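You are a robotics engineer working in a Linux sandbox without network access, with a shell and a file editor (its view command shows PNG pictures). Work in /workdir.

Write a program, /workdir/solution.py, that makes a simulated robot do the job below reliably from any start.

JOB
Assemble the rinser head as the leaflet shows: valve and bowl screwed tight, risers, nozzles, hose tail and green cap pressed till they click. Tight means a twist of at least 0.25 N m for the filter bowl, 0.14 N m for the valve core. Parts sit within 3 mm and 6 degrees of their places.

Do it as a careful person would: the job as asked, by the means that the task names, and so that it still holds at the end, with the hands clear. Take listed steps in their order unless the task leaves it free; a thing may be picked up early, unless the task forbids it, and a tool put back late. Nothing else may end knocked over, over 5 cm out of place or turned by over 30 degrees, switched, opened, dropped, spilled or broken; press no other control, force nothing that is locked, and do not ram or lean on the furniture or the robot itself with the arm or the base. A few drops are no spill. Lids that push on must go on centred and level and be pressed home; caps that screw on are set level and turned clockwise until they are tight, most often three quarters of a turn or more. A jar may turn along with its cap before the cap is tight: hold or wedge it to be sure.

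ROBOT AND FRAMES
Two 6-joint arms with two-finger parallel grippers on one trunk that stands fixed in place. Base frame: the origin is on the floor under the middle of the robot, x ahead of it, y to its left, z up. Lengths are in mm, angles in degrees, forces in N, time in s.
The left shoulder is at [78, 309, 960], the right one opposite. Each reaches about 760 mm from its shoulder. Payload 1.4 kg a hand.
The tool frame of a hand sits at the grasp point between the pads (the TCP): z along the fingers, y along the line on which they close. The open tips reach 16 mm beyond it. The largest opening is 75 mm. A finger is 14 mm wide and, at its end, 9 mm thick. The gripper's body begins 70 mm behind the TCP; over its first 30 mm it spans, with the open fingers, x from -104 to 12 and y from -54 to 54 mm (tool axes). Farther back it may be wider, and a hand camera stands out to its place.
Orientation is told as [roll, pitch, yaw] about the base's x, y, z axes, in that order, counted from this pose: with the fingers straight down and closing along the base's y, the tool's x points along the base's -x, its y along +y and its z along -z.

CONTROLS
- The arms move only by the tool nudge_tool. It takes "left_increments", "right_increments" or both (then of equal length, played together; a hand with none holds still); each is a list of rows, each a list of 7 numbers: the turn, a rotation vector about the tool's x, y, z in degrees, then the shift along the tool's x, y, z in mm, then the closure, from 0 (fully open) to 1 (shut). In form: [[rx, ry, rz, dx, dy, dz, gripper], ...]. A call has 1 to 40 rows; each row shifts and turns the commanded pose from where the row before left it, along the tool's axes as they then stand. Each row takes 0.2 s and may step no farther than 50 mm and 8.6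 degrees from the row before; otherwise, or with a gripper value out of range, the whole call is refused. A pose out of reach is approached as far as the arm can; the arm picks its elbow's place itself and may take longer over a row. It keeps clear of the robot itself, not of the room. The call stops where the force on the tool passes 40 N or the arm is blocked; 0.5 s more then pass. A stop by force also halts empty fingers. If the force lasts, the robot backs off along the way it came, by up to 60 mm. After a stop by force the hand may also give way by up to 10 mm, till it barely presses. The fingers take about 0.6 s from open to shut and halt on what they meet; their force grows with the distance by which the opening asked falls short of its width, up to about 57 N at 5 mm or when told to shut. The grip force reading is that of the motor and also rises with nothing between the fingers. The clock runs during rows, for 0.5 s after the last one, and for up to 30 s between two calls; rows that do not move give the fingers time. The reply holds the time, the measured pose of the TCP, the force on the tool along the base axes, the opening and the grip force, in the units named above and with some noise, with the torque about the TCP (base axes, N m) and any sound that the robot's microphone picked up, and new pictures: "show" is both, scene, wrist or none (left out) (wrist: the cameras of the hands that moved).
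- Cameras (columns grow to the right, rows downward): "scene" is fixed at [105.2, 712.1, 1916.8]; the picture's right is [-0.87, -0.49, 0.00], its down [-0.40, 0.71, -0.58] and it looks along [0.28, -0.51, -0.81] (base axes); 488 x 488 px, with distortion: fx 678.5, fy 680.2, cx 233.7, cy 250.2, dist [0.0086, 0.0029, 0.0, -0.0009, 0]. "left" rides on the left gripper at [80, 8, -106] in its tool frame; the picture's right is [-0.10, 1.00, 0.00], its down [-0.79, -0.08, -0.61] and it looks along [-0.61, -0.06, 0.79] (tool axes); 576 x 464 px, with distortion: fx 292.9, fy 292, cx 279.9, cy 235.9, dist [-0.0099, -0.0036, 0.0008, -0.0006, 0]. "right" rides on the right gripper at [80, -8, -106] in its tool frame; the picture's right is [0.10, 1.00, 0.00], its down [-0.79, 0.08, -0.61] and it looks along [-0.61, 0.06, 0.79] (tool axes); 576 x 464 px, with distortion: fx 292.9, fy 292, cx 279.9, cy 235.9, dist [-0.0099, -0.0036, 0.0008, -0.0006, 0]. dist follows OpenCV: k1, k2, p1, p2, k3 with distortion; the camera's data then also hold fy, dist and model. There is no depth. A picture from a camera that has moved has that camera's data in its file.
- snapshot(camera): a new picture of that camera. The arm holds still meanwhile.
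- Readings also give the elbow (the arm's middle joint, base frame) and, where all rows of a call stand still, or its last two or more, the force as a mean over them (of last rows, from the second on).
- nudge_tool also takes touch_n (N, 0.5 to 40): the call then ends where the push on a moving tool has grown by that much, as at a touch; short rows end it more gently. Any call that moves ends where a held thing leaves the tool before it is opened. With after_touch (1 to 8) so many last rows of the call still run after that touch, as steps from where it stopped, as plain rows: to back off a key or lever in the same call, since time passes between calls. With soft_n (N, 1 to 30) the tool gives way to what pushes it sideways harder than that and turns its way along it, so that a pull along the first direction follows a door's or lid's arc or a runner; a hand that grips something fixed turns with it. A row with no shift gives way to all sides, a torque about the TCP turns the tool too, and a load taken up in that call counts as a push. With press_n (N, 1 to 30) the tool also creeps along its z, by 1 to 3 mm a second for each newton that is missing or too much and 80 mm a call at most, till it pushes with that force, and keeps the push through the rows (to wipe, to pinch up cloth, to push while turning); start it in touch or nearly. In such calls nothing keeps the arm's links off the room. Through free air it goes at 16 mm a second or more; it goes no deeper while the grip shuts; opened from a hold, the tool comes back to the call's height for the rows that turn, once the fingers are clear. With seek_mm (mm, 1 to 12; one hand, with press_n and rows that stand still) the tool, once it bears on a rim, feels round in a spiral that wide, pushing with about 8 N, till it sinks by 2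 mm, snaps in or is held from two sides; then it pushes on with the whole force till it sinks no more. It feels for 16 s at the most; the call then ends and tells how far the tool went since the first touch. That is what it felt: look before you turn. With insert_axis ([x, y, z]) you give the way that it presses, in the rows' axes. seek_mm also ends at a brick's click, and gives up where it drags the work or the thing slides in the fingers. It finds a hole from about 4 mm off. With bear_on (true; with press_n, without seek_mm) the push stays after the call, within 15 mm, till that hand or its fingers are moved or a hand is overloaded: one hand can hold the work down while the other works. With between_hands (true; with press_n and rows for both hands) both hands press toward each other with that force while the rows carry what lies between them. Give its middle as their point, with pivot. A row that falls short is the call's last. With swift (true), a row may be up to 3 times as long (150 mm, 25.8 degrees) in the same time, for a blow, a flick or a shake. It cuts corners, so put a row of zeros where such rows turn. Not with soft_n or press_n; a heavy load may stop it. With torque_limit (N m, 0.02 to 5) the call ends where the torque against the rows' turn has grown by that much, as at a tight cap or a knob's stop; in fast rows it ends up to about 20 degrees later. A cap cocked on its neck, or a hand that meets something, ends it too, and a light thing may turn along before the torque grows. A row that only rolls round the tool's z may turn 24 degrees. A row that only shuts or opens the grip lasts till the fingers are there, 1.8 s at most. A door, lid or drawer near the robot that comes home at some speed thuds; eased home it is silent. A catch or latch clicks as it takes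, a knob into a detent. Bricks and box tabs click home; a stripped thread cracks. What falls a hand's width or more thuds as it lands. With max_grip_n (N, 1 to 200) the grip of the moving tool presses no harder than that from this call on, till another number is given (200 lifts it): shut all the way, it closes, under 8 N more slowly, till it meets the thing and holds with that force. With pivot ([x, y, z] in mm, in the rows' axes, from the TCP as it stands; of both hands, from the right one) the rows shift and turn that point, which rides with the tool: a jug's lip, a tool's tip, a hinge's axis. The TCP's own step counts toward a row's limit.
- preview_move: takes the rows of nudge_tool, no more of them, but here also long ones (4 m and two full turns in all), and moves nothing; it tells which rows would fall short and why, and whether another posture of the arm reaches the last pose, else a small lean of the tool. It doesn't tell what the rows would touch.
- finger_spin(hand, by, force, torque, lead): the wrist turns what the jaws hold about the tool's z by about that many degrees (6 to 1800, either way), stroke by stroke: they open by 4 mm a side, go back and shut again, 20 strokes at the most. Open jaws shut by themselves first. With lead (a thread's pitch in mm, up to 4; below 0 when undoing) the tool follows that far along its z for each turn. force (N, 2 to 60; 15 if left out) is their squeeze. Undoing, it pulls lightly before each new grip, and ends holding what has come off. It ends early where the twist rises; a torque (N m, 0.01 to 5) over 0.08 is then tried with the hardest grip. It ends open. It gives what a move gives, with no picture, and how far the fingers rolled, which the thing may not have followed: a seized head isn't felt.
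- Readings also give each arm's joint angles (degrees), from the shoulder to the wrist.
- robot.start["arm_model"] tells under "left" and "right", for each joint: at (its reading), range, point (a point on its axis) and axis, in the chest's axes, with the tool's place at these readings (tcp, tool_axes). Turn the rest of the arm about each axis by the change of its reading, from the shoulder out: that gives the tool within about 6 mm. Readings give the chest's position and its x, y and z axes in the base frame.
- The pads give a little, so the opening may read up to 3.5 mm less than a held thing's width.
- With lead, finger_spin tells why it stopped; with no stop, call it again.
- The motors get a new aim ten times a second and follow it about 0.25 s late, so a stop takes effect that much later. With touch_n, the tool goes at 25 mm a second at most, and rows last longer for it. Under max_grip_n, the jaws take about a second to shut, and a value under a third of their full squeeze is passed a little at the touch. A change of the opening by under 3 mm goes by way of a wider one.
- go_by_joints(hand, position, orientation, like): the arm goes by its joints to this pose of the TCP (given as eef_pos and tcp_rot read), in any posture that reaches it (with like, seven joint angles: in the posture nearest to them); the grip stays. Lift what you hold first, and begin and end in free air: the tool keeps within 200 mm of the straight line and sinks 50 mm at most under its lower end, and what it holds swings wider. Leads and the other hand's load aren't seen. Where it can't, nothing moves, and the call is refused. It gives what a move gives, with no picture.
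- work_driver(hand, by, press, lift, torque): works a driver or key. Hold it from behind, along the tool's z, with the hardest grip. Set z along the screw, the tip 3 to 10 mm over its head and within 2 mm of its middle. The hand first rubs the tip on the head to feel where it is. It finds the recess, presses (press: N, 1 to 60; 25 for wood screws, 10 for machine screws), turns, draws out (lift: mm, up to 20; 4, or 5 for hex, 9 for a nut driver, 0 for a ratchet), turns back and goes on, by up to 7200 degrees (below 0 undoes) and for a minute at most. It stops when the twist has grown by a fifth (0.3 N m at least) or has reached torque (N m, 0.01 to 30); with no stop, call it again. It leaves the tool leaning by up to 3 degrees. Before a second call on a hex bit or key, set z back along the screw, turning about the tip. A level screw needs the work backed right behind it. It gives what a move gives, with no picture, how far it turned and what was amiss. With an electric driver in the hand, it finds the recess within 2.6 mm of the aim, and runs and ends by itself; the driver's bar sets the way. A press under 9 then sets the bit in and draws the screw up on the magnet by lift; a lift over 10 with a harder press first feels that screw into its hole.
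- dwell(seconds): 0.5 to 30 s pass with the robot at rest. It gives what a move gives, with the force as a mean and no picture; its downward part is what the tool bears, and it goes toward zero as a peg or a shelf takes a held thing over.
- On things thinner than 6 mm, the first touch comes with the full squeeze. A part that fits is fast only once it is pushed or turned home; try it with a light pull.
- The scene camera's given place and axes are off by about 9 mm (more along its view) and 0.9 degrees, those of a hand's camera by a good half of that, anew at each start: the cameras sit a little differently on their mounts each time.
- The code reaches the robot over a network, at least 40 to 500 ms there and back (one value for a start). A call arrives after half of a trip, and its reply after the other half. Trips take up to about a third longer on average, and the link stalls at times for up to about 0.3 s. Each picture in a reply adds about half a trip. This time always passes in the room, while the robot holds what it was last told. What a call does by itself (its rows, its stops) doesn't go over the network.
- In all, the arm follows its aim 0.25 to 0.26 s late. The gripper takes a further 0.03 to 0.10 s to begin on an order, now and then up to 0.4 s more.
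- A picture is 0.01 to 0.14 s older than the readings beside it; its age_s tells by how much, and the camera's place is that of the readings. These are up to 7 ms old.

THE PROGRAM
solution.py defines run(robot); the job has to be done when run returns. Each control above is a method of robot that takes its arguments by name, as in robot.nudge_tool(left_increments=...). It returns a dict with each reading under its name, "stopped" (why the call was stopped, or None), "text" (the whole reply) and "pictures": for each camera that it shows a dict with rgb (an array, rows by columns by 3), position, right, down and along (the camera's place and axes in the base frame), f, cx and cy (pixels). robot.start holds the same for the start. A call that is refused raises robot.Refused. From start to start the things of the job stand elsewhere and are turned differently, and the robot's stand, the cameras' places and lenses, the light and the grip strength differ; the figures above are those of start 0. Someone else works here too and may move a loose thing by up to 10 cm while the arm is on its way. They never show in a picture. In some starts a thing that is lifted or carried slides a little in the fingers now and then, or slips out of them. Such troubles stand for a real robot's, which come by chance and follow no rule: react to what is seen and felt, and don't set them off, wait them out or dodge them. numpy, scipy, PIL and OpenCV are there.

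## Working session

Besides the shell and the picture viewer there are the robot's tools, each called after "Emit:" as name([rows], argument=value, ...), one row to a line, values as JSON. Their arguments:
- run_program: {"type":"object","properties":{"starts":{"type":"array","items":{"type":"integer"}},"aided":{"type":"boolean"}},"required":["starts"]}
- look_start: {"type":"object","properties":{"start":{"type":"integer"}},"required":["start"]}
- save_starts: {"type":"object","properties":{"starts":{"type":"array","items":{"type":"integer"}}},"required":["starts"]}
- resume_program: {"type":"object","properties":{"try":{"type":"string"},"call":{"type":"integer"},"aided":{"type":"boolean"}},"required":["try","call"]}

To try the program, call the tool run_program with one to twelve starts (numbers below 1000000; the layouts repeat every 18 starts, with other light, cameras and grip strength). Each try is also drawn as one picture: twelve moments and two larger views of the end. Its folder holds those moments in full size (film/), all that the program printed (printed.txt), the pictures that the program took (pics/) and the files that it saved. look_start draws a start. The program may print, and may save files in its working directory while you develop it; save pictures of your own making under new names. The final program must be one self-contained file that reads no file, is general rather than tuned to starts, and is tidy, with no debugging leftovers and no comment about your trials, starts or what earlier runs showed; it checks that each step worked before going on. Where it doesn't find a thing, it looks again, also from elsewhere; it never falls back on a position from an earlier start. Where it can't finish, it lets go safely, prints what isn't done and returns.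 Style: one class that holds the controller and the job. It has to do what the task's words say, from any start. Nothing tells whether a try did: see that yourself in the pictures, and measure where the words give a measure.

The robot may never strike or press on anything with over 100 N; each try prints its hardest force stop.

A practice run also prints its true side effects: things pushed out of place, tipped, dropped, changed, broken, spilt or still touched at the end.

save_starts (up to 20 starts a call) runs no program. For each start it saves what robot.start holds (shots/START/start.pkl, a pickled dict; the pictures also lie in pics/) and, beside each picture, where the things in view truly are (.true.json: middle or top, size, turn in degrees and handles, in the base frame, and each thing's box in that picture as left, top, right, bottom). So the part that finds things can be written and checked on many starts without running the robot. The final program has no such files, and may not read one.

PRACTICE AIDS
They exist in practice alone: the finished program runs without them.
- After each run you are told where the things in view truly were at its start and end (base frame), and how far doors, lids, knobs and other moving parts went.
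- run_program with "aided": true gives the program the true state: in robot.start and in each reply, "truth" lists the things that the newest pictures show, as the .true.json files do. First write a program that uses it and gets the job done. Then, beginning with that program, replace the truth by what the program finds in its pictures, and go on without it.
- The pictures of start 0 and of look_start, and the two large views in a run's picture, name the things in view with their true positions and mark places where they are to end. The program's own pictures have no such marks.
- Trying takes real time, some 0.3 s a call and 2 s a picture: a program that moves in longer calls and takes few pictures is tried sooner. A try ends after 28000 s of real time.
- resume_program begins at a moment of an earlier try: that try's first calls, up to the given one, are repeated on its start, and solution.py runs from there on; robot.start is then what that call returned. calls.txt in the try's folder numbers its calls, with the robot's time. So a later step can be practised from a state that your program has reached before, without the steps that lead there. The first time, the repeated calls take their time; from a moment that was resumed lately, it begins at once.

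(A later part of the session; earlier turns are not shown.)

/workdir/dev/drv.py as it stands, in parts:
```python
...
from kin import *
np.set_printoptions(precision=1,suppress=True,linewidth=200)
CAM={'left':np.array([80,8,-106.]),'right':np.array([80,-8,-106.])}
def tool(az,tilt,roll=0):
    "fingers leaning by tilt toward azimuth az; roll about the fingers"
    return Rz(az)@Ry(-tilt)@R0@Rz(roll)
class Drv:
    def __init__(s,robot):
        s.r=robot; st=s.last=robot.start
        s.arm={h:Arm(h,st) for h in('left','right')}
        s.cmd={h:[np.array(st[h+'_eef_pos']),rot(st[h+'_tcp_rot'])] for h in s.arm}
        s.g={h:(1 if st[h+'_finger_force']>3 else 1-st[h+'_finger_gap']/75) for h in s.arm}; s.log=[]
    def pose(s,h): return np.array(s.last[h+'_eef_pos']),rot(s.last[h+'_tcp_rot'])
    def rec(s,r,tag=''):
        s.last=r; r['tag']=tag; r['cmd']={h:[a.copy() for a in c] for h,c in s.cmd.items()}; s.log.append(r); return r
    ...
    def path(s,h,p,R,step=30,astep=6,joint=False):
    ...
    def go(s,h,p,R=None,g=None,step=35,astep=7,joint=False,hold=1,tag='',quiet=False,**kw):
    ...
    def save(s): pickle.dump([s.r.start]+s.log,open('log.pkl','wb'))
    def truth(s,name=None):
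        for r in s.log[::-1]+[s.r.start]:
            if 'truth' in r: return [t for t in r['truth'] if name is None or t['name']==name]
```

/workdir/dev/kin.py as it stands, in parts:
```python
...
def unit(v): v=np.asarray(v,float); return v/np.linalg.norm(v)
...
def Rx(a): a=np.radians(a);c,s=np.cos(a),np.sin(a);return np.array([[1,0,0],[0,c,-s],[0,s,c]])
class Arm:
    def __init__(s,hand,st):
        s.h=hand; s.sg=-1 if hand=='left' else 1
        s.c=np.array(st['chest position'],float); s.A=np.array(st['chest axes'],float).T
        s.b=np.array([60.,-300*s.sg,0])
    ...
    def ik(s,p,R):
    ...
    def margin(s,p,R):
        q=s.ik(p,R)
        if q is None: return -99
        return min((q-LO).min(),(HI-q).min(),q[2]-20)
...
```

Emit:
run_program(starts=[0,2,10], aided=true)

```text
start 0: the program ran to its end; ended at 99 s after 56 calls; force stops 0; side effects: none; picture: runs/003_start0/film.png
truly, at the start (base frame, mm): rinser manifold middle [489.0, -247.0, 760.0], turned 141.0 degrees; bowl seal middle [490.0, 140.0, 759.0], turned -90.0 degrees; filter cartridge middle [517.0, 373.0, 770.0], turned 96.0 degrees; spray bar middle [560.0, 182.0, 762.0], turned -90.0 degrees; filter bowl middle [645.0, -52.0, 772.0], turned 45.0 degrees; hose tail middle [454.0, 352.0, 763.0], turned 88.0 degrees; valve core middle [564.0, 11.0, 769.0], turned 35.0 degrees; valve cap middle [648.0, 102.0, 750.0], turned 176.0 degrees; riser pipe middle [566.0, 58.0, 779.0], turned -80.0 degrees; riser pipe middle [442.0, -35.0, 770.0], turned -158.0 degrees; spray nozzle middle [441.0, 73.0, 762.0], turned -9.0 degrees; spray nozzle middle [613.0, 185.0, 753.0], turned -125.0 degrees; spray nozzle middle [473.0, -81.0, 753.0], turned -157.0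 degrees; spray nozzle middle [380.0, -82.0, 753.0], turned -130.0 degrees; rinser parts board middle [490.0, 140.0, 753.0], turned -90.0 degrees
truly, at the end (base frame, mm): rinser manifold middle [489.0, -247.0, 760.0], turned 141.0 degrees; filter cartridge middle [517.0, 373.0, 770.0], turned 96.0 degrees; spray bar middle [560.0, 182.0, 762.0], turned -90.0 degrees; filter bowl middle [645.0, -52.0, 772.0], turned 45.0 degrees; hose tail middle [454.0, 352.0, 763.0], turned 88.0 degrees; valve core middle [564.0, 11.0, 769.0], turned 35.0 degrees; valve cap middle [648.0, 102.0, 750.0], turned 176.0 degrees; riser pipe middle [566.0, 58.0, 779.0], turned -80.0 degrees; riser pipe middle [442.0, -35.0, 770.0], turned -158.0 degrees; spray nozzle middle [441.0, 73.0, 762.0], turned -9.0 degrees; spray nozzle middle [613.0, 185.0, 753.0], turned -125.0 degrees; spray nozzle middle [473.0, -81.0, 753.0], turned -157.0 degrees; spray nozzle middle [380.0, -82.0, 753.0], turned -130.0 degrees; rinser parts board middle [490.0, 140.0, 753.0], turned -90.0 degrees
4 -0.8  0.3] F=[1.3, 0.6, 0.0] T=[0.0, 0.04, -0.02] gap=74.8 gf=0.1 
[6] 10.2 rinser manifold r p=[ 510.9 -234.8  839.2] e=[3.3 1.8 7.9] er=[ 0.2 -0.9  0.2] F=[0.2, 0.7, 0.5] T=[0.0, 0.02, -0.01] gap=74.8 gf=0.0 
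[11] 19.8 bowl seal l p=[492.5 131.  824.1] e=[ 2.6 -0.5  6.3] er=[-0.1 -0.8 -0.2] F=[0.2, -0.3, 0.8] T=[0.0, 0.0, -0.01] gap=75.0 gf=0.0 
[14] 24.5 bowl seal l p=[508.3 126.  837.3] e=[2.6 0.4 7. ] er=[-0.3 -1.1 -0.2] F=[-0.8, 0.1, 1.4] T=[-0.01, -0.01, -0.01] gap=75.0 gf=0.1 
[19] 33.0 filter cartridge l p=[524.4 364.6 836.3] e=[ 3.3 -1.   7.5] er=[ 0.2 -0.6 -0.5] F=[0.2, -0.2, 0.8] T=[0.01, 0.0, -0.04] gap=75.0 gf=0.0 
[22] 37.7 filter cartridge l p=[541.3 369.1 849.4] e=[3.5 0.9 8.1] er=[ 0.6 -1.1 -0.3] F=[0.2, -0.9, 1.1] T=[-0.01, -0.02, 0.02] gap=75.0 gf=0.0 
[27] 46.1 spray bar l p=[563.  174.  828.8] e=[2.  0.5 8. ] er=[-0.2 -0.6 -0.1] F=[1.3, -0.1, 0.1] T=[0.05, 0.03, 0.0] gap=75.0 gf=0.0 
UNREACHABLE left [np.float64(577.4042907516085), np.float64(169.67282193584515), 900] [ -0.  -15.  -13.3] None
[29] 49.7 spray bar l p=[577.  171.5 835.4] e=[-0.4  1.8  2.1] er=[ 0.1 -0.1 -0.2] F=[-5.2, 1.6, -0.5] T=[-0.01, -0.05, -0.02] gap=75.0 gf=0.1 
UNREACHABLE left [np.float64(577.4042907516085), np.float64(169.67282193584515), 900] [ -0.  -15.  -13.3] None
[33] 58.2 filter bowl r p=[646.9 -43.1 842.2] e=[ 2.4  0.4 11.4] er=[ 0.5 -0.4 -0.2] F=[-1.6, -0.3, 0.5] T=[-0.04, 0.05, 0.01] gap=74.8 gf=0.0 
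UNREACHABLE right [np.float64(660.0798433558836), np.float64(-36.91799151459185), 900] [  0. -15.  23.] None
UNREACHABLE right [660.1 -36.9 843.3] [  0. -15.  23.] None
[39] 68.5 hose tail l p=[460.3 343.7 827.9] e=[ 2.4 -0.7  6.1] er=[ 0.2 -0.7 -0.6] F=[-0.2, 0.3, 0.3] T=[-0.01, 0.0, 0.0] gap=75.0 gf=0.0 
[42] 73.2 hose tail l p=[477.3 346.9 841.9] e=[2.7 0.2 7.6] er=[ 0.5 -0.8 -0.1] F=[0.4, 0.5, 0.8] T=[0.03, 0.02, 0.01] gap=75.0 gf=0.1 
[47] 82.0 valve core l p=[563.    2.8 837.7] e=[0.5 0.2 9.9] er=[-0.5 -0.7  0.1] F=[0.3, -0.4, 0.6] T=[0.05, 0.01, -0.01] gap=75.0 gf=0.1 
UNREACHABLE left [np.float64(577.1713474602662), np.float64(-5.774512263337101), 900] [  0.  -15.  -29.8] None
UNREACHABLE left [577.2  -5.8 840.3] [  0.  -15.  -29.8] None
[53] 93.4 valve cap l p=[650.2  94.7 819.1] e=[ 2.   1.2 10.3] er=[-0.3 -0.8  0. ] F=[0.8, -0.7, -0.1] T=[-0.01, 0.02, 0.0] gap=75.0 gf=0.0 
UNREACHABLE left [np.float64(664.1836205327969), np.float64(88.10902875813414), 900] [  0.  -15.  -18.6] None
UNREACHABLE left [664.2  88.1 821.3] [  0.  -15.  -18.6] None

start 2: the program ran to its end; ended at 58 s after 28 calls; force stops 0; side effects: none; picture: runs/003_start2/film.png
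truly, at the start (base frame, mm): rinser manifold middle [503.0, -102.0, 760.0], turned -174.0 degrees; bowl seal middle [490.0, 240.0, 759.0], turned -90.0 degrees; filter cartridge middle [571.0, 313.0, 779.0], turned 156.0 degrees; spray bar middle [644.0, 337.0, 753.0], turned -95.0 degrees; filter bowl middle [641.0, 103.0, 772.0], turned 60.0 degrees; hose tail middle [586.0, 39.0, 763.0], turned -155.0 degrees; valve core middle [541.0, 482.0, 753.0], turned -2.0 degrees; valve cap middle [512.0, 69.0, 750.0], turned -106.0 degrees; riser pipe middle [370.0, 197.0, 770.0], turned 117.0 degrees; riser pipe middle [455.0, 430.0, 748.0], turned 3.0 degrees; spray nozzle middle [447.0, 208.0, 762.0], turned 174.0 degrees; spray nozzle middle [370.0, 113.0, 753.0], turned -114.0 degrees; spray nozzle middle [462.0, 28.0, 753.0], turned -54.0 degrees; spray nozzle middle [383.0, 70.0, 753.0], turned 107.0 degrees; rinser parts board middle [490.0, 240.0, 753.0], turned -90.0 degrees
truly, at the end (base frame, mm): rinser manifold middle [503.0, -102.0, 760.0], turned -174.0 degrees; bowl seal middle [490.0, 240.0, 759.0], turned -90.0 degrees; filter cartridge middle [571.0, 313.0, 779.0], turned 156.0 degrees; spray bar middle [644.0, 337.0, 753.0], turned -95.0 degrees; filter bowl middle [641.0, 103.0, 772.0], turned 60.0 degrees; hose tail middle [586.0, 39.0, 763.0], turned -155.0 degrees; valve core middle [541.0, 482.0, 753.0], turned -2.0 degrees; valve cap middle [512.0, 69.0, 750.0], turned -106.0 degrees; riser pipe middle [370.0, 197.0, 770.0], turned 117.0 degrees; riser pipe middle [455.0, 430.0, 748.0], turned 3.0 degrees; spray nozzle middle [447.0, 208.0, 762.0], turned 174.0 degrees; spray nozzle middle [370.0, 113.0, 753.0], turned -114.0 degrees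; spray nozzle middle [462.0, 28.0, 753.0], turned -54.0 degrees; spray nozzle middle [383.0, 70.0, 753.0], turned 107.0 degrees; rinser parts board middle [490.0, 240.0, 753.0], turned -90.0 degrees
[3] 9.6 hose tail l p=[587.2  29.8 831.7] e=[ 2.2 -0.7  9.9] er=[-0.2 -0.4 -0.1] F=[0.4, 0.9, 0.2] T=[0.01, 0.0, -0.04] gap=74.8 gf=0.0 
UNREACHABLE left [np.float64(600.1541417437984), np.float64(23.04603726065616), 900] [  0.  -15.  -26.4] None
UNREACHABLE left [600.2  23.  834.3] [  0.  -15.  -26.4] None
[9] 21.3 valve core l p=[548.7 473.7 819.4] e=[ 2.2 -1.8  7.6] er=[ 0.5 -0.5 -0.3] F=[0.1, -0.5, 1.1] T=[-0.03, 0.05, 0.01] gap=74.8 gf=0.1 
UNREACHABLE left [np.float64(562.3221187710813), np.float64(481.51429772101346), 900] [  0.  -15.   20.7] None
[11] 25.3 valve core l p=[567.3 481.3 835.1] e=[ 5.  -0.2 10.8] er=[ 0.5 -1.3 -0.2] F=[1.3, 0.8, 0.4] T=[0.03, 0.04, 0.02] gap=74.8 gf=0.1 
UNREACHABLE left [np.float64(562.3221187710813), np.float64(481.51429772101346), 900] [  0.  -15.   20.7] None
[15] 33.9 riser pipe l p=[372.1 188.8 834.7] e=[1.9 0.3 5.9] er=[-0.2 -0.4  0.1] F=[-0.4, 0.0, 1.0] T=[-0.02, 0.04, 0.02] gap=74.8 gf=0.1 
[18] 39.3 riser pipe l p=[388.2 182.  847.7] e=[ 2.  -1.2  6.4] er=[-0.1 -0.7 -0.2] F=[-0.1, -0.3, 1.0] T=[0.0, 0.03, 0.02] gap=74.8 gf=0.1 
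[23] 48.1 riser pipe l p=[464.1 422.7 812.3] e=[ 3.8 -0.6  5.5] er=[ 0.4 -0.5 -0.2] F=[-0.5, -0.3, 1.0] T=[0.05, 0.06, 0.0] gap=74.8 gf=0.1 
[26] 53.7 riser pipe l p=[480.4 429.2 827.1] e=[4.1 0.6 7.8] er=[ 0.2 -0.8 -0.2] F=[0.2, -0.1, 1.1] T=[-0.03, 0.03, -0.03] gap=74.8 gf=0.1

start 10: the program crashed; ended at 0 s after 1 calls; force stops 0; side effects: none; picture: runs/003_start10/film.png
truly, at the start (base frame, mm): rinser manifold middle [522.0, -254.0, 760.0], turned 55.0 degrees; bowl seal middle [490.0, 90.0, 759.0], turned -90.0 degrees; filter cartridge middle [468.0, 290.0, 755.0], turned -177.0 degrees; spray bar middle [588.0, 252.0, 761.0], turned -93.0 degrees; filter bowl middle [643.0, -87.0, 764.0], turned 15.0 degrees; hose tail middle [446.0, 175.0, 772.0], turned 57.0 degrees; valve core middle [418.0, -75.0, 760.0], turned 52.0 degrees; valve cap middle [537.0, 249.0, 750.0], turned -90.0 degrees; riser pipe middle [632.0, 240.0, 770.0], turned 158.0 degrees; riser pipe middle [523.0, 326.0, 770.0], turned 119.0 degrees; spray nozzle middle [494.0, 181.0, 762.0], turned -169.0 degrees; spray nozzle middle [638.0, -28.0, 753.0], turned -106.0 degrees; spray nozzle middle [629.0, 12.0, 753.0], turned -11.0 degrees; spray nozzle middle [615.0, 113.0, 753.0], turned -136.0 degrees
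truly, at the end (base frame, mm): rinser manifold middle [522.0, -254.0, 760.0], turned 55.0 degrees; bowl seal middle [490.0, 90.0, 759.0], turned -90.0 degrees; filter cartridge middle [468.0, 290.0, 755.0], turned -177.0 degrees; spray bar middle [588.0, 252.0, 761.0], turned -93.0 degrees; filter bowl middle [643.0, -87.0, 764.0], turned 15.0 degrees; hose tail middle [446.0, 175.0, 772.0], turned 57.0 degrees; valve core middle [418.0, -75.0, 760.0], turned 52.0 degrees; valve cap middle [537.0, 249.0, 750.0], turned -90.0 degrees; riser pipe middle [632.0, 240.0, 770.0], turned 158.0 degrees; riser pipe middle [523.0, 326.0, 770.0], turned 119.0 degrees; spray nozzle middle [494.0, 181.0, 762.0], turned -169.0 degrees; spray nozzle middle [638.0, -28.0, 753.0], turned -106.0 degrees; spray nozzle middle [629.0, 12.0, 753.0], turned -11.0 degrees; spray nozzle middle [615.0, 113.0, 753.0], turned -136.0 degrees
Traceback (most recent call last):
  File "solution.py", line 16, in run
    view(h,c,150,45,t['name'])
    ~~~~^^^^^^^^^^^^^^^^^^^^^^
  File "solution.py", line 9, in view
    d.go(h,[*d.cmd[h][0][:2],900],joint=True,quiet=True)
    ~~~~^^^^^^^^^^^^^^^^^^^^^^^^^^^^^^^^^^^^^^^^^^^^^^^^
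  File "/workdir/dev/drv.py", line 42, in go
    r=s.r.nudge_tool(**{h+'_increments':s.rows(h,Q,s.g[h])},**k); s.cmd[h]=[np.array(Q[-1][0]),Q[-1][1]]
Refused: -0.0013333333333331865 is not a number from 0 to 1
```

```bash
cd /workdir; ls runs; cut -c1-200 runs/*start10/printed.txt
```

```text
002_start0
003_start0
003_start10
003_start2
Traceback (most recent call last):
  File "solution.py", line 16, in run
    view(h,c,150,45,t['name'])
    ~~~~^^^^^^^^^^^^^^^^^^^^^^
  File "solution.py", line 9, in view
    d.go(h,[*d.cmd[h][0][:2],900],joint=True,quiet=True)
    ~~~~^^^^^^^^^^^^^^^^^^^^^^^^^^^^^^^^^^^^^^^^^^^^^^^^
  File "/workdir/dev/drv.py", line 42, in go
    r=s.r.nudge_tool(**{h+'_increments':s.rows(h,Q,s.g[h])},**k); s.cmd[h]=[np.array(Q[-1][0]),Q[-1][1]]
Refused: -0.0013333333333331865 is not a number from 0 to 1
```

```bash
cd /workdir; python3 - <<'E'
s=open('dev/drv.py').read()
s=s.replace("else 1-st[h+'_finger_gap']/75)","else max(0,1-st[h+'_finger_gap']/75))")
s=s.replace("np.set_printoptions(","""import builtins
_f=[]
def print(*a):
    if not _f: _f.append(open('log.txt','a'))
    builtins.print(*a,file=_f[0],flush=True)
np.set_printoptions(""",1)
open('dev/drv.py','w').write(s)
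E
cat > dev/vw.py <<'E'
import pickle, cv2, numpy as np, json
from kin import *
def proj(pic,P):
    P=np.atleast_2d(np.asarray(P,float))-pic['position']; M=np.array([pic['right'],pic['down'],pic['along']])
    q=P@M.T; x,y=q[:,0]/q[:,2],q[:,1]/q[:,2]; k1,k2,p1,p2,k3=pic['dist']; r2=x*x+y*y; s=1+k1*r2+k2*r2*r2+k3*r2**3
    return np.c_[pic['f']*(x*s+2*p1*x*y+p2*(r2+2*x*x))+pic['cx'],pic['fy']*(y*s+p1*(r2+2*y*y)+2*p2*x*y)+pic['cy']]
def pics(run):
    L=pickle.load(open(f'/workdir/runs/{run}/log.pkl','rb')); out=[]
    for i,r in enumerate(L):
        for c,p in (r.get('pictures') or {}).items(): out.append((i,c,p,r))
    return out
def crop(rgb,u,v,w,h=None,z=3,flip=True,label=None):
    h=h or w
    im=cv2.getRectSubPix(np.ascontiguousarray(rgb),(w,h),(float(u),float(v)))
    if flip: im=im[::-1,::-1]
    im=cv2.resize(im,None,fx=z,fy=z,interpolation=cv2.INTER_CUBIC)
    if label: cv2.putText(im,str(label),(3,12),0,0.45,(255,80,80),1)
    return im
def sheet(ims,n,name):
    h=max(i.shape[0] for i in ims); w=max(i.shape[1] for i in ims); W=np.zeros((h*-(-len(ims)//n),w*n,3),np.uint8)
    for k,i in enumerate(ims): W[h*(k//n):h*(k//n)+i.shape[0],w*(k%n):w*(k%n)+i.shape[1]]=i
    cv2.imwrite(f'/workdir/v/{name}.png',W[...,::-1])
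E
cat > /tmp/a.py <<'E'
import sys; sys.path.insert(0,'/workdir/dev')
from vw import *
ims=[]
for run in ['003_start0','003_start2']:
  for i,c,p,r in pics(run):
    if i==0 or 'manifold' in r['tag'] or 'bar' in r['tag']: continue
    cs=[t['centre'] for t in r['truth'] if t['name']==r['tag']]
    uv=proj(p,cs); k=np.argmin(np.abs(uv-[280,110]).sum(1))
    ims.append(crop(p['rgb'],*uv[k],140,z=2.2,label=f'{run[-1]}:{i}'))
sheet(ims,5,'a')
E
python3 /tmp/a.py
```

```text
(no output)
```

View /workdir/v/a.png

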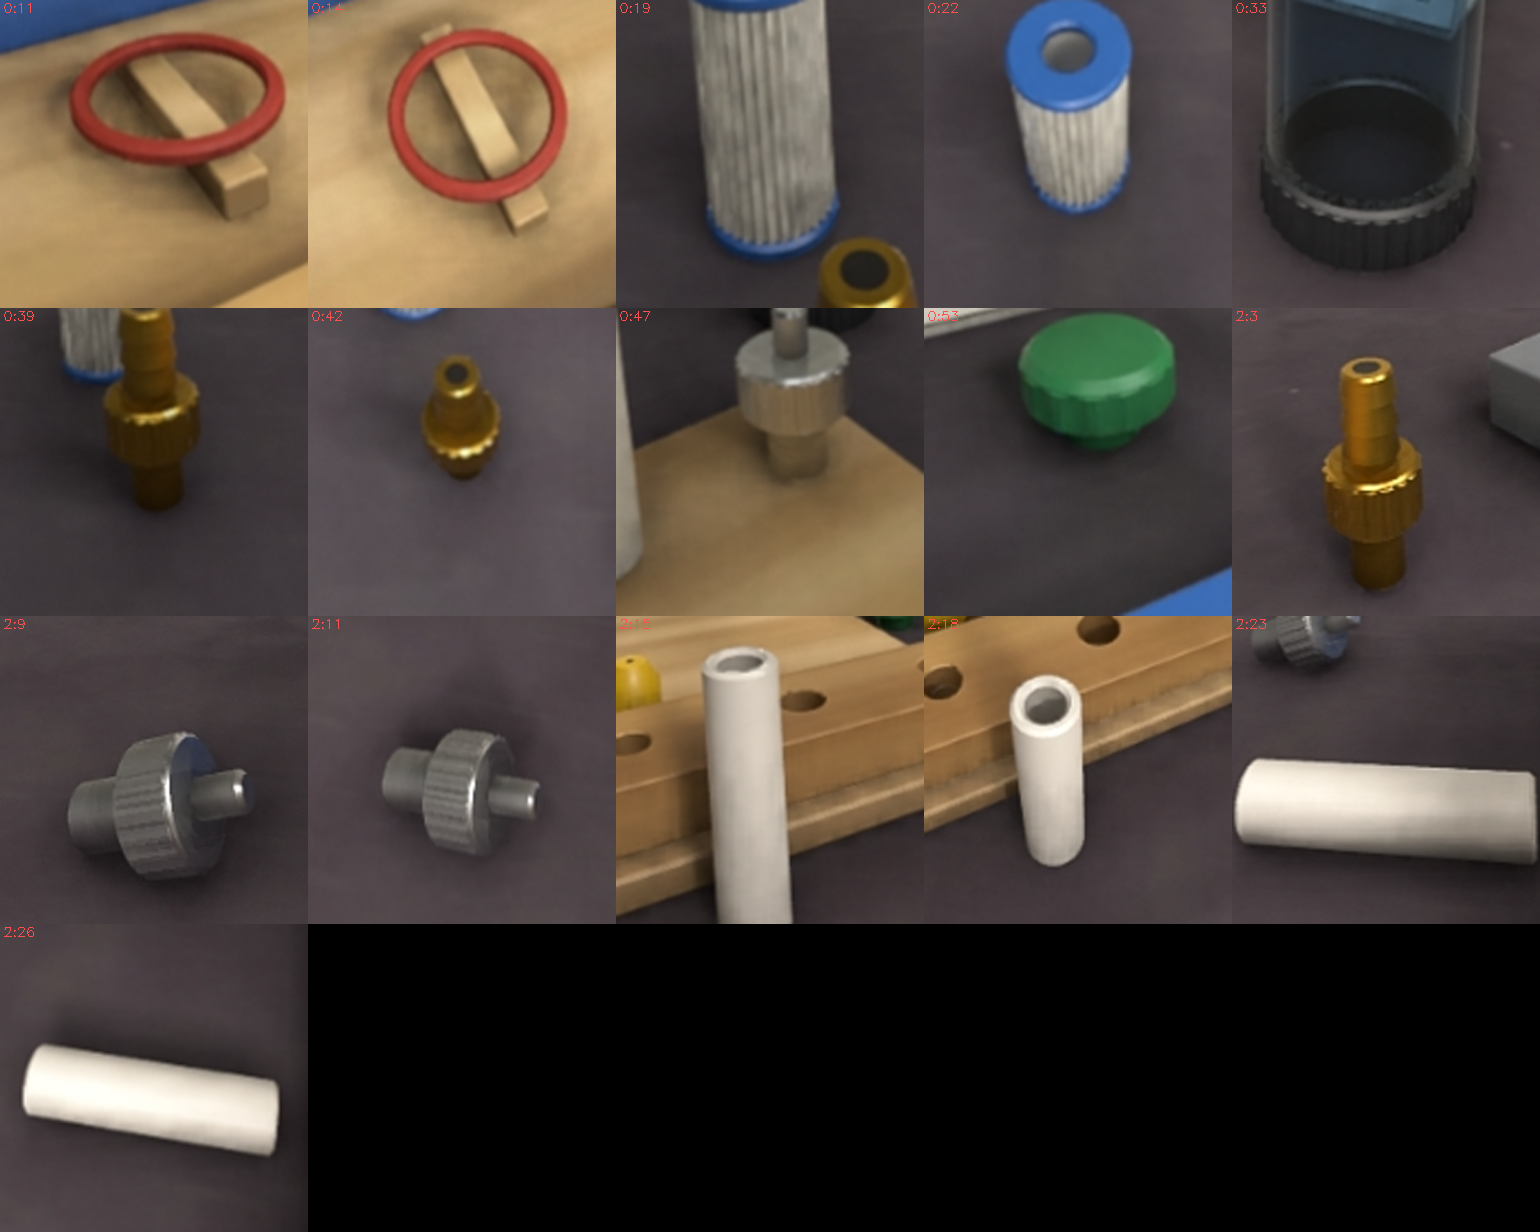

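```bash
cd /workdir; cat > solution.py <<'E'
import sys; sys.path.insert(0,'/workdir/dev')
from drv import *
def run(robot):
    d=Drv(robot); T=robot.start['truth']
    def view(h,c,dist,tilt,tag,az=None,dirn=[-0.3,0,1]):
        a=d.arm[h]
        if az is None: az=np.degrees(np.arctan2(c[1]-a.b[1],c[0]-a.b[0]))
        R=tool(az,tilt); p=np.array(c)-R@(CAM[h]+unit(dirn)*dist)
        d.go(h,d.cmd[h][0]+[-20,0,30],joint=True,quiet=True)
        d.go(h,p,R,show='wrist',tag=tag,hold=3,joint=True)
    for t in T:
        c=t['centre']
        if t['name'] in ['filter bowl','filter cartridge'] or t['name']=='spray nozzle' and c[1]<100:
            h='left' if c[1]>50 else 'right'
            view(h,c,160,50,t['name'])
            view(h,c,190,35,t['name'])
    view('right',[522,-254,770],190,10,'rinser manifold')
    view('right',[522,-254,770],190,45,'rinser manifold')
    d.go('right',[350,-300,930],tool(0,0),joint=True)
    L=[t for t in d.truth() if t['name']=='leaflet']; print(L)
    d.go('left',[450,300,950],tool(0,40),joint=True)
    for z in(930,860,800):
        for y in(260,160,60):
            x=720+(z-740)*0.7
            view('left',[x,y,z],190,65,'leaflet',az=-10,dirn=[-0.35,0,1])
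    d.save()
E
cat > /tmp/a.py <<'E'
import sys; sys.path.insert(0,'/workdir/dev')
from vw import *
for i,c,p,r in pics('003_start0'):
    if 'manifold' in r['tag'] or i==27: print(i,[t for t in r['truth'] if t['name']=='leaflet'])
import pickle
for s in range(18):
    for c in ['scene','left','right']:
        for t in json.load(open(f'/workdir/shots/{s}/pics/000_{c}.true.json'))['things']:
            if t['name']=='leaflet': print(s,t)
E
python3 /tmp/a.py
```

```text
Traceback (most recent call last):
  File "/tmp/a.py", line 4, in <module>
    if 'manifold' in r['tag'] or i==27: print(i,[t for t in r['truth'] if t['name']=='leaflet'])
                     ~^^^^^^^
KeyError: 'tag'
```

Emit:
run_program(starts=[10], aided=true)

```text
start 10: the program ran to its end; ended at 68 s after 37 calls; force stops 0; side effects: none; picture: runs/004_start10/film.png
truly, at the start (base frame, mm): rinser manifold middle [522.0, -254.0, 760.0], turned 55.0 degrees; bowl seal middle [490.0, 90.0, 759.0], turned -90.0 degrees; filter cartridge middle [468.0, 290.0, 755.0], turned -177.0 degrees; spray bar middle [588.0, 252.0, 761.0], turned -93.0 degrees; filter bowl middle [643.0, -87.0, 764.0], turned 15.0 degrees; hose tail middle [446.0, 175.0, 772.0], turned 57.0 degrees; valve core middle [418.0, -75.0, 760.0], turned 52.0 degrees; valve cap middle [537.0, 249.0, 750.0], turned -90.0 degrees; riser pipe middle [632.0, 240.0, 770.0], turned 158.0 degrees; riser pipe middle [523.0, 326.0, 770.0], turned 119.0 degrees; spray nozzle middle [494.0, 181.0, 762.0], turned -169.0 degrees; spray nozzle middle [638.0, -28.0, 753.0], turned -106.0 degrees; spray nozzle middle [629.0, 12.0, 753.0], turned -11.0 degrees; spray nozzle middle [615.0, 113.0, 753.0],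 turned -136.0 degrees
truly, at the end (base frame, mm): rinser manifold middle [522.0, -254.0, 760.0], turned 55.0 degrees; bowl seal middle [490.0, 90.0, 759.0], turned -90.0 degrees; filter cartridge middle [468.0, 290.0, 755.0], turned -177.0 degrees; spray bar middle [588.0, 252.0, 761.0], turned -93.0 degrees; filter bowl middle [643.0, -87.0, 764.0], turned 15.0 degrees; hose tail middle [446.0, 175.0, 772.0], turned 57.0 degrees; valve core middle [418.0, -75.0, 760.0], turned 52.0 degrees; valve cap middle [537.0, 249.0, 750.0], turned -90.0 degrees; riser pipe middle [632.0, 240.0, 770.0], turned 158.0 degrees; riser pipe middle [523.0, 326.0, 770.0], turned 119.0 degrees; spray nozzle middle [494.0, 181.0, 762.0], turned -169.0 degrees; spray nozzle middle [615.0, 113.0, 753.0], turned -136.0 degrees; leaflet middle [799.0, -35.0, 873.0], turned -90.0 degrees; rinser parts board middle [490.0, 90.0, 753.0], turned -90.0 degrees; plate cleaner bottle middle [970.0, -250.0, 858.0], turned -75.0 degrees; plate cleaner cap middle [970.0, -250.0, 971.0], turned -75.0 degrees
```

```bash
cd /workdir; cut -c1-130 runs/004_start10/log.txt; cat > /tmp/a.py <<'E'
import sys; sys.path.insert(0,'/workdir/dev')
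from vw import *
ims=[];big=[];lf=[]
for run in ['004_start10']:
  for i,c,p,r in pics(run):
    if i==0: continue
    if 'manifold' in r['tag']: big.append(crop(p['rgb'],288,150,576,300,z=1.3,label=i)); continue
    if 'leaflet' in r['tag']: lf.append(crop(p['rgb'],288,120,400,240,z=1.4,label=i)); continue
    cs=[t['centre'] for t in r['truth'] if t['name']==r['tag']]
    uv=proj(p,cs); k=np.argmin(np.abs(uv-[280,110]).sum(1))
    ims.append(crop(p['rgb'],*uv[k],170,z=2.2,label=f'{run[-1]}:{i}'))
sheet(ims,4,'a');sheet(big,2,'b');sheet(lf,3,'c')
E
python3 /tmp/a.py
```

```text
[2] 5.1 filter cartridge l p=[455.2 282.  814.5] e=[ 1.7 -0.4  3.1] er=[ 0.1 -0.2 -0.1] F=[0.3, 0.5, 1.1] T=[0.0, 0.03, -0.02] gap
[4] 8.2 filter cartridge l p=[443.6 282.7 833.4] e=[-1.4  0.1  1.6] er=[ 0.4 -0.3 -0. ] F=[-2.1, 0.4, 0.8] T=[0.03, -0.01, -0.05] 
[6] 14.9 filter bowl r p=[622.7 -89.2 821.6] e=[-4.1 -4.8  1.2] er=[-0.4  0.6  0.1] F=[-2.7, -0.7, 0.0] T=[-0.01, 0.04, 0.01] gap=
[8] 18.0 filter bowl r p=[618.1 -84.9 844.2] e=[-0.8  2.4  3.4] er=[ 0.1 -0.6  0.3] F=[-3.6, -1.2, -1.0] T=[0.02, -0.02, -0.02] ga
[10] 21.1 spray nozzle r p=[624.9 -28.  819.3] e=[ 3.3 -1.1  9.9] er=[ 0.5 -0.2 -0.6] F=[1.2, 0.6, -0.3] T=[-0.01, 0.06, 0.0] gap=
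[12] 24.1 spray nozzle r p=[613.5 -26.5 837. ] e=[-0.5  4.   7.2] er=[ 0.5 -1.   0.2] F=[-3.7, -1.2, -1.1] T=[0.02, -0.03, -0.02] 
[14] 27.2 spray nozzle r p=[613.7   9.1 803.6] e=[ 1.1 -3.  -5.8] er=[-0.3  1.  -0.5] F=[1.9, 0.8, 0.1] T=[-0.05, 0.04, -0.03] gap
[16] 30.3 spray nozzle r p=[604.2  10.7 833.7] e=[-1.   2.6  3.9] er=[ 0.3 -0.5  0.2] F=[-3.3, -2.1, -1.0] T=[0.02, -0.01, 0.01] g
[18] 34.4 rinser manifold r p=[ 536.4 -243.8  841.5] e=[ 3.4  1.1 -7.7] er=[-0.4 -0.   0.1] F=[3.0, 0.8, 0.3] T=[0.0, -0.01, 0.03]
[20] 38.1 rinser manifold r p=[ 486.5 -248.8  837. ] e=[ 0.9  0.8 -4.7] er=[0.3 0.9 0.1] F=[1.5, 0.3, -0.8] T=[-0.03, 0.03, 0.02] 
[21] 40.4  r p=[ 349.2 -300.2  925.3] e=[-0.8 -0.2 -4.7] er=[-0.4  1.1  0.1] F=[-0.7, 0.2, -1.2] T=[0.0, -0.03, -0.01] gap=75.0 gf
[]
[22] 42.0  l p=[449.  299.3 942.4] e=[-1.  -0.7 -7.6] er=[-0.2  1.   0.4] F=[-0.2, -0.9, -1.7] T=[0.0, -0.04, 0.0] gap=75.1 gf=0.1
UNREACHABLE left [793.3 262.4 976.6] [ -0. -65. -10.] None
UNREACHABLE left [793.3 162.4 976.6] [ -0. -65. -10.] None
UNREACHABLE left [793.3  62.4 976.6] [ -0. -65. -10.] None
[27] 50.7 leaflet l p=[742.1 266.3 907. ] e=[-2.2  3.9  0.4] er=[-0.1  0.5  0.8] F=[-2.9, 1.3, -0.3] T=[-0.01, 0.02, 0.03] gap=75.
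[29] 54.0 leaflet l p=[744.7 163.9 911.5] e=[0.4 1.5 4.9] er=[-0.1 -0.5 -0.3] F=[-3.9, 1.1, -0.9] T=[-0.03, -0.04, -0.01] gap=75.1
[31] 57.3 leaflet l p=[743.   62.6 897.9] e=[-1.3  0.2 -8.7] er=[ 0.4  1.1 -0.3] F=[1.8, -1.6, -1.2] T=[0.02, 0.06, 0.03] gap=75.1
[33] 61.2 leaflet l p=[699.9 263.3 834.3] e=[ -2.4   0.9 -12.3] er=[-0.1  1.4  0.7] F=[2.5, -0.4, -1.4] T=[0.04, 0.06, 0.06] gap=7
[35] 64.5 leaflet l p=[701.6 164.8 850.2] e=[-0.7  2.4  3.6] er=[ 0.  -0.5 -0.2] F=[-2.7, 0.3, 0.3] T=[-0.02, -0.02, 0.01] gap=75.
[37] 67.8 leaflet l p=[703.3  63.8 853.8] e=[1.  1.4 7.2] er=[-0.2 -0.7 -0.3] F=[-2.0, 1.2, 0.8] T=[0.01, -0.01, -0.05] gap=75.1 g
```

View /workdir/v/a.png

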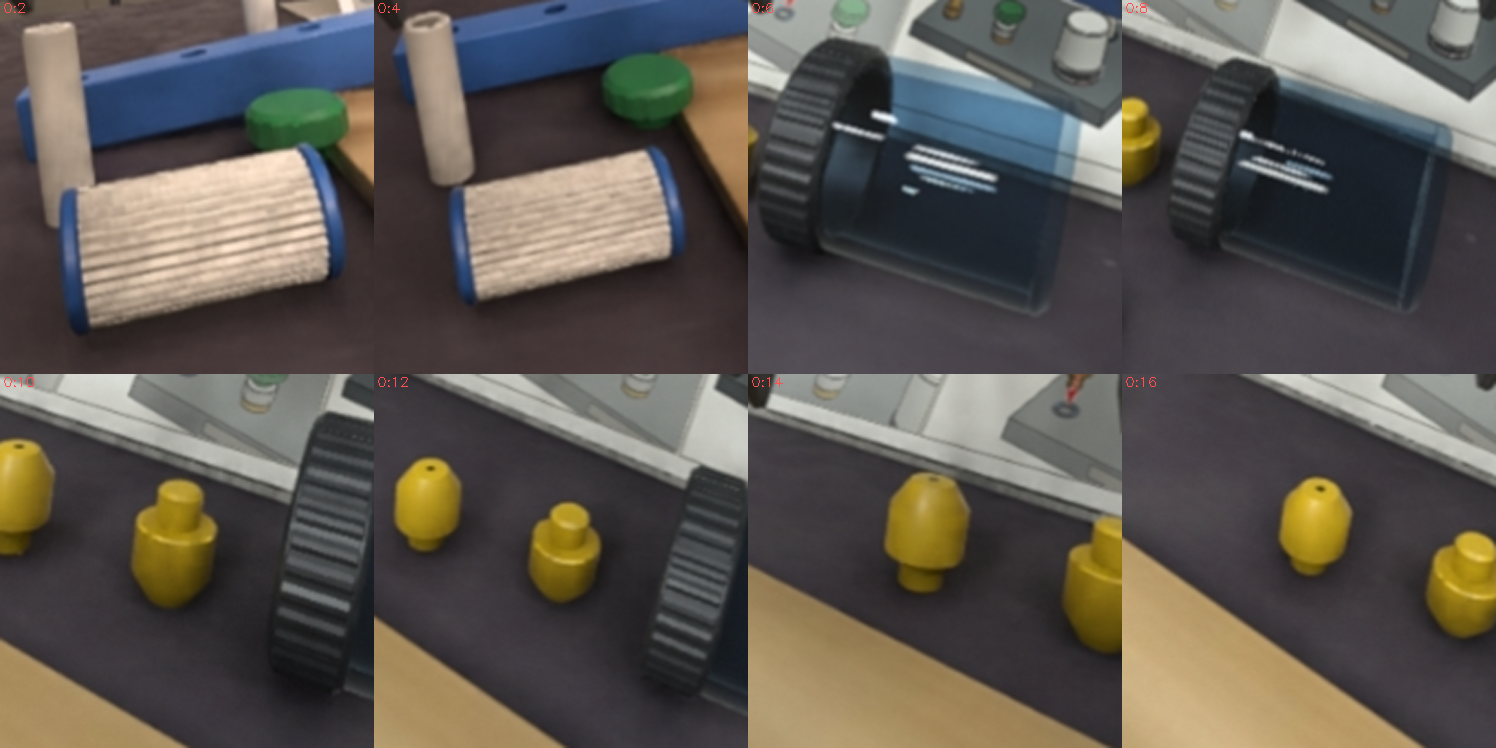

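View /workdir/v/b.png

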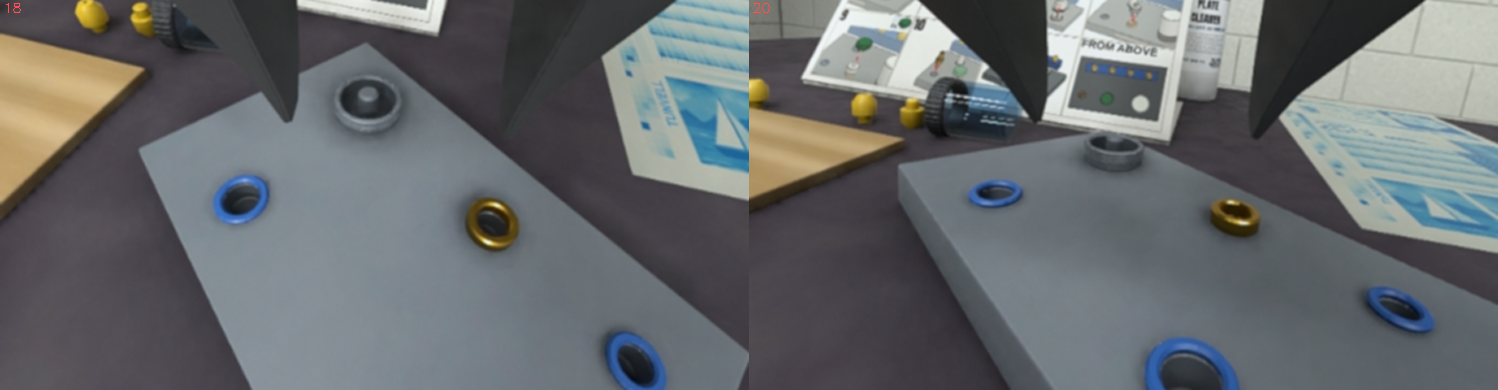

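View /workdir/v/c.png

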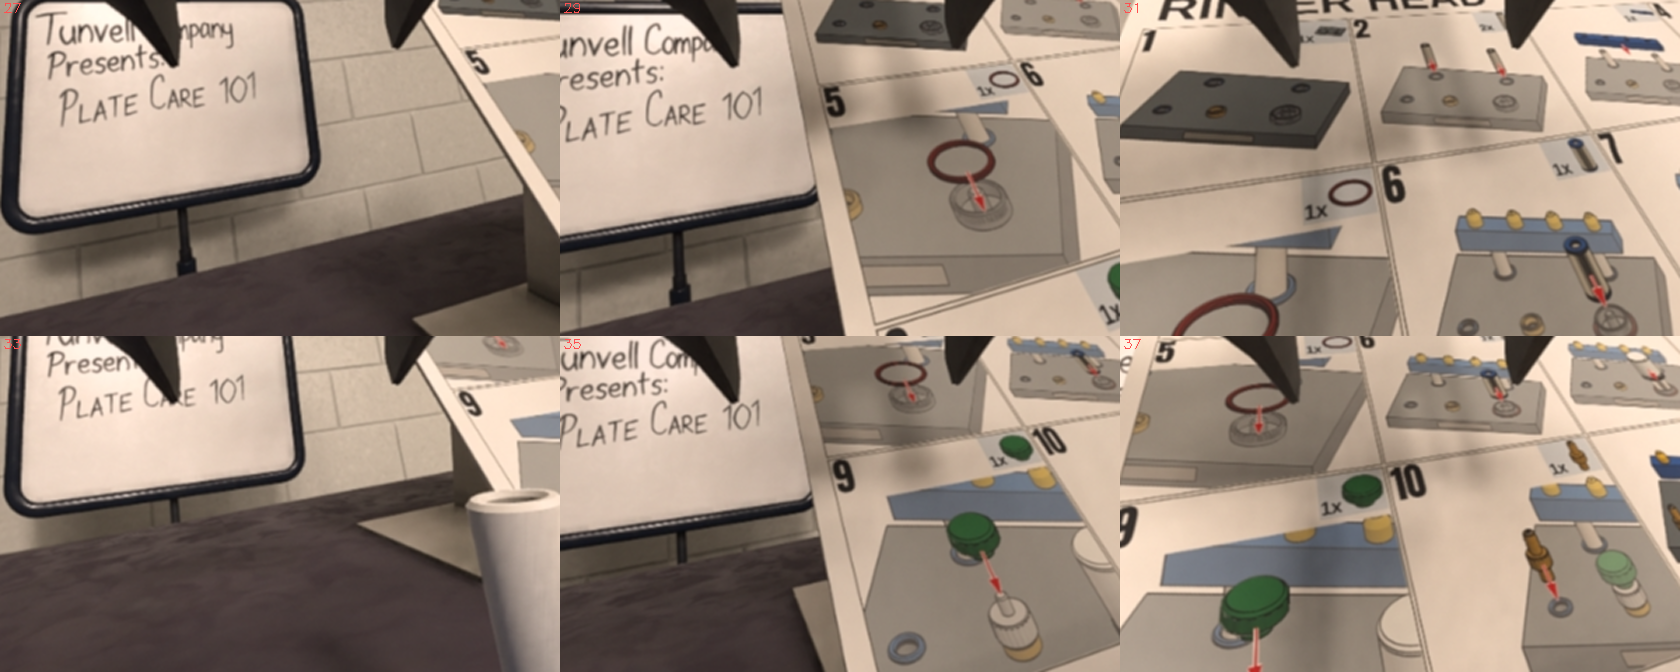

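```bash
cd /workdir; ls -l --time-style=full-iso runs/003_start*/log.pkl runs/003_start*/solution.py | cut -c30-; pip list 2>/dev/null | head -30; cat > solution.py <<'E'
import sys; sys.path.insert(0,'/workdir/dev')
from drv import *
def run(robot):
    d=Drv(robot); T=robot.start['truth']; h='right'; a=d.arm[h]
    c=np.array(d.truth('rinser manifold')[0]['centre'])
    def je(tag):
        q=a.ik(*d.cmd[h]); p,R=d.pose(h)
        print(tag,d.last['time_s'],'e',p-d.cmd[h][0],'qe',np.round(a.ik(p,R)-q,2).tolist(),d.last[h+'_ft_force'])
    d.go(h,[440,-260,930],tool(0,0),joint=True,quiet=True); 
    d.go(h,[440,-260,850],quiet=True,hold=0); je('down')
    for i in range(8): d.rec(robot.dwell(seconds=0.5 if i<5 else 3)); je('dw')
    for v in([0,0,2],[0,0,2],[0,0,2],[0,0,-2],[0,0,-2],[0,0,-2],[2,0,0],[2,0,0],[2,0,0],[-2,0,0],[-2,0,0],[-2,0,0],[0,2,0],[0,2,0],[0,2,0],[0,-2,0],[0,-2,0],[0,-2,0]):
        d.go(h,d.cmd[h][0]+v,quiet=True,hold=0); je(str(v))
    for g in(0,.33,.66,.95,1): d.go(h,d.cmd[h][0],g=g,hold=4,show='wrist',tag='grip')
    rng=np.random.default_rng(1); n=0
    while n<40:
        az=rng.uniform(-110,110); R=tool(az,rng.uniform(-15,40))@Rx(rng.uniform(-10,10))
        p=c+[*rng.uniform(-30,30,2),10]-R@(CAM[h]+unit([-0.35,0,1])*rng.uniform(210,290))
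        if a.margin(p,R)<4 or p[2]<830: continue
        d.go(h,p,R,g=0,joint=True,show='wrist',tag='man',hold=2); n+=1
    d.save()
E
```

```text
0935 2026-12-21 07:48:16.394480444 +0000 runs/003_start0/log.pkl
1141 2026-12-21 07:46:32.733375085 +0000 runs/003_start0/solution.py
1141 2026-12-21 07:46:30.647418253 +0000 runs/003_start10/solution.py
5635 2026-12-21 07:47:30.334480444 +0000 runs/003_start2/log.pkl
1141 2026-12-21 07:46:32.625449185 +0000 runs/003_start2/solution.py
```

Emit:
run_program(starts=[3,6,11], aided=true)

```text
start 3: the program ran to its end; ended at 175 s after 73 calls; force stops 0; side effects: none; picture: runs/005_start3/film.png
truly, at the start (base frame, mm): rinser manifold middle [432.0, -364.0, 760.0], turned -101.0 degrees; bowl seal middle [490.0, 90.0, 759.0], turned -90.0 degrees; filter cartridge middle [587.0, -228.0, 770.0], turned -119.0 degrees; spray bar middle [664.0, 156.0, 753.0], turned 88.0 degrees; filter bowl middle [564.0, 49.0, 781.0], turned -113.0 degrees; hose tail middle [607.0, -83.0, 763.0], turned -56.0 degrees; valve core middle [399.0, -79.0, 760.0], turned -143.0 degrees; valve cap middle [439.0, -152.0, 750.0], turned -104.0 degrees; riser pipe middle [496.0, 288.0, 770.0], turned 14.0 degrees; riser pipe middle [626.0, -30.0, 770.0], turned 156.0 degrees; spray nozzle middle [415.0, 305.0, 753.0], turned -73.0 degrees; spray nozzle middle [475.0, -78.0, 753.0], turned -114.0 degrees; spray nozzle middle [407.0, 263.0, 753.0], turned 14.0 degrees; spray nozzle middle [533.0, 172.0, 762.0], turned -5.0 degrees; rinser parts board middle [490.0, 90.0, 753.0], turned -90.0 degrees
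truly, at the end (base frame, mm): rinser manifold middle [432.0, -364.0, 760.0], turned -101.0 degrees; bowl seal middle [490.0, 90.0, 759.0], turned -90.0 degrees; filter cartridge middle [587.0, -228.0, 770.0], turned -119.0 degrees; spray bar middle [664.0, 156.0, 753.0], turned 88.0 degrees; filter bowl middle [564.0, 49.0, 781.0], turned -113.0 degrees; hose tail middle [607.0, -83.0, 763.0], turned -56.0 degrees; valve core middle [399.0, -79.0, 760.0], turned -143.0 degrees; valve cap middle [439.0, -152.0, 750.0], turned -104.0 degrees; riser pipe middle [496.0, 288.0, 770.0], turned 14.0 degrees; riser pipe middle [626.0, -30.0, 770.0], turned 156.0 degrees; spray nozzle middle [415.0, 305.0, 753.0], turned -73.0 degrees; spray nozzle middle [475.0, -78.0, 753.0], turned -114.0 degrees; spray nozzle middle [407.0, 263.0, 753.0], turned 14.0 degrees; spray nozzle middle [533.0, 172.0, 762.0], turned -5.0 degrees; rinser parts board middle [490.0, 90.0, 753.0], turned -90.0 degrees

start 6: the program ran to its end; ended at 196 s after 73 calls; force stops 0; side effects: none; picture: runs/005_start6/film.png
truly, at the start (base frame, mm): rinser manifold middle [507.0, -227.0, 760.0], turned 91.0 degrees; bowl seal middle [490.0, 140.0, 759.0], turned -90.0 degrees; filter cartridge middle [628.0, 244.0, 770.0], turned 85.0 degrees; spray bar middle [571.0, 105.0, 762.0], turned 96.0 degrees; filter bowl middle [542.0, 340.0, 772.0], turned 110.0 degrees; hose tail middle [623.0, 130.0, 763.0], turned 72.0 degrees; valve core middle [395.0, -179.0, 760.0], turned 129.0 degrees; valve cap middle [494.0, 47.0, 759.0], turned -2.0 degrees; riser pipe middle [441.0, 4.0, 779.0], turned 117.0 degrees; riser pipe middle [652.0, 59.0, 770.0], turned 141.0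 degrees; spray nozzle middle [394.0, -29.0, 753.0], turned -130.0 degrees; spray nozzle middle [480.0, 3.0, 762.0], turned -31.0 degrees; spray nozzle middle [612.0, -49.0, 753.0], turned -128.0 degrees; spray nozzle middle [495.0, 185.0, 758.0], turned -6.0 degrees; rinser parts board middle [490.0, 140.0, 753.0], turned -90.0 degrees
truly, at the end (base frame, mm): rinser manifold middle [507.0, -227.0, 760.0], turned 91.0 degrees; bowl seal middle [490.0, 140.0, 759.0], turned -90.0 degrees; filter cartridge middle [628.0, 244.0, 770.0], turned 85.0 degrees; spray bar middle [571.0, 105.0, 762.0], turned 96.0 degrees; filter bowl middle [542.0, 340.0, 772.0], turned 110.0 degrees; hose tail middle [623.0, 130.0, 763.0], turned 72.0 degrees; valve core middle [395.0, -179.0, 760.0], turned 129.0 degrees; valve cap middle [494.0, 47.0, 759.0], turned -2.0 degrees; riser pipe middle [441.0, 4.0, 779.0], turned 117.0 degrees; riser pipe middle [652.0, 59.0, 770.0], turned 141.0 degrees; spray nozzle middle [480.0, 3.0, 762.0], turned -31.0 degrees; spray nozzle middle [612.0, -49.0, 753.0], turned -128.0 degrees; spray nozzle middle [495.0, 185.0, 758.0], turned -6.0 degrees; rinser parts board middle [490.0, 140.0, 753.0], turned -90.0 degrees; leaflet middle [817.0, 143.0, 873.0], turned -98.0 degrees

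start 11: the program ran to its end; ended at 201 s after 73 calls; force stops 0; side effects: none; picture: runs/005_start11/film.png
truly, at the start (base frame, mm): rinser manifold middle [424.0, -115.0, 760.0], turned 94.0 degrees; bowl seal middle [490.0, 190.0, 759.0], turned -90.0 degrees; filter cartridge middle [597.0, -5.0, 770.0], turned 121.0 degrees; spray bar middle [560.0, 232.0, 762.0], turned -90.0 degrees; filter bowl middle [628.0, -87.0, 772.0], turned -53.0 degrees; hose tail middle [504.0, 396.0, 763.0], turned -97.0 degrees; valve core middle [630.0, 254.0, 760.0], turned 163.0 degrees; valve cap middle [467.0, 51.0, 759.0], turned -121.0 degrees; riser pipe middle [520.0, 279.0, 779.0], turned -112.0 degrees; riser pipe middle [629.0, 121.0, 770.0], turned 155.0 degrees; spray nozzle middle [399.0, 356.0, 753.0], turned 83.0 degrees; spray nozzle middle [392.0, 23.0, 751.0], turned 173.0 degrees; spray nozzle middle [441.0, 180.0, 762.0], turned 124.0 degrees; spray nozzle middle [543.0, -91.0, 753.0], turned 143.0 degrees
truly, at the end (base frame, mm): rinser manifold middle [424.0, -115.0, 760.0], turned 94.0 degrees; bowl seal middle [490.0, 190.0, 759.0], turned -90.0 degrees; filter cartridge middle [597.0, -5.0, 770.0], turned 121.0 degrees; spray bar middle [560.0, 232.0, 762.0], turned -90.0 degrees; filter bowl middle [628.0, -87.0, 772.0], turned -53.0 degrees; hose tail middle [504.0, 396.0, 763.0], turned -97.0 degrees; valve core middle [630.0, 254.0, 760.0], turned 163.0 degrees; valve cap middle [467.0, 51.0, 759.0], turned -121.0 degrees; riser pipe middle [520.0, 279.0, 779.0], turned -112.0 degrees; riser pipe middle [629.0, 121.0, 770.0], turned 155.0 degrees; spray nozzle middle [399.0, 356.0, 753.0], turned 83.0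 degrees; spray nozzle middle [392.0, 23.0, 751.0], turned 173.0 degrees; spray nozzle middle [441.0, 180.0, 762.0], turned 124.0 degrees; spray nozzle middle [543.0, -91.0, 753.0], turned 143.0 degrees; rinser parts board middle [490.0, 190.0, 753.0], turned -90.0 degrees
```

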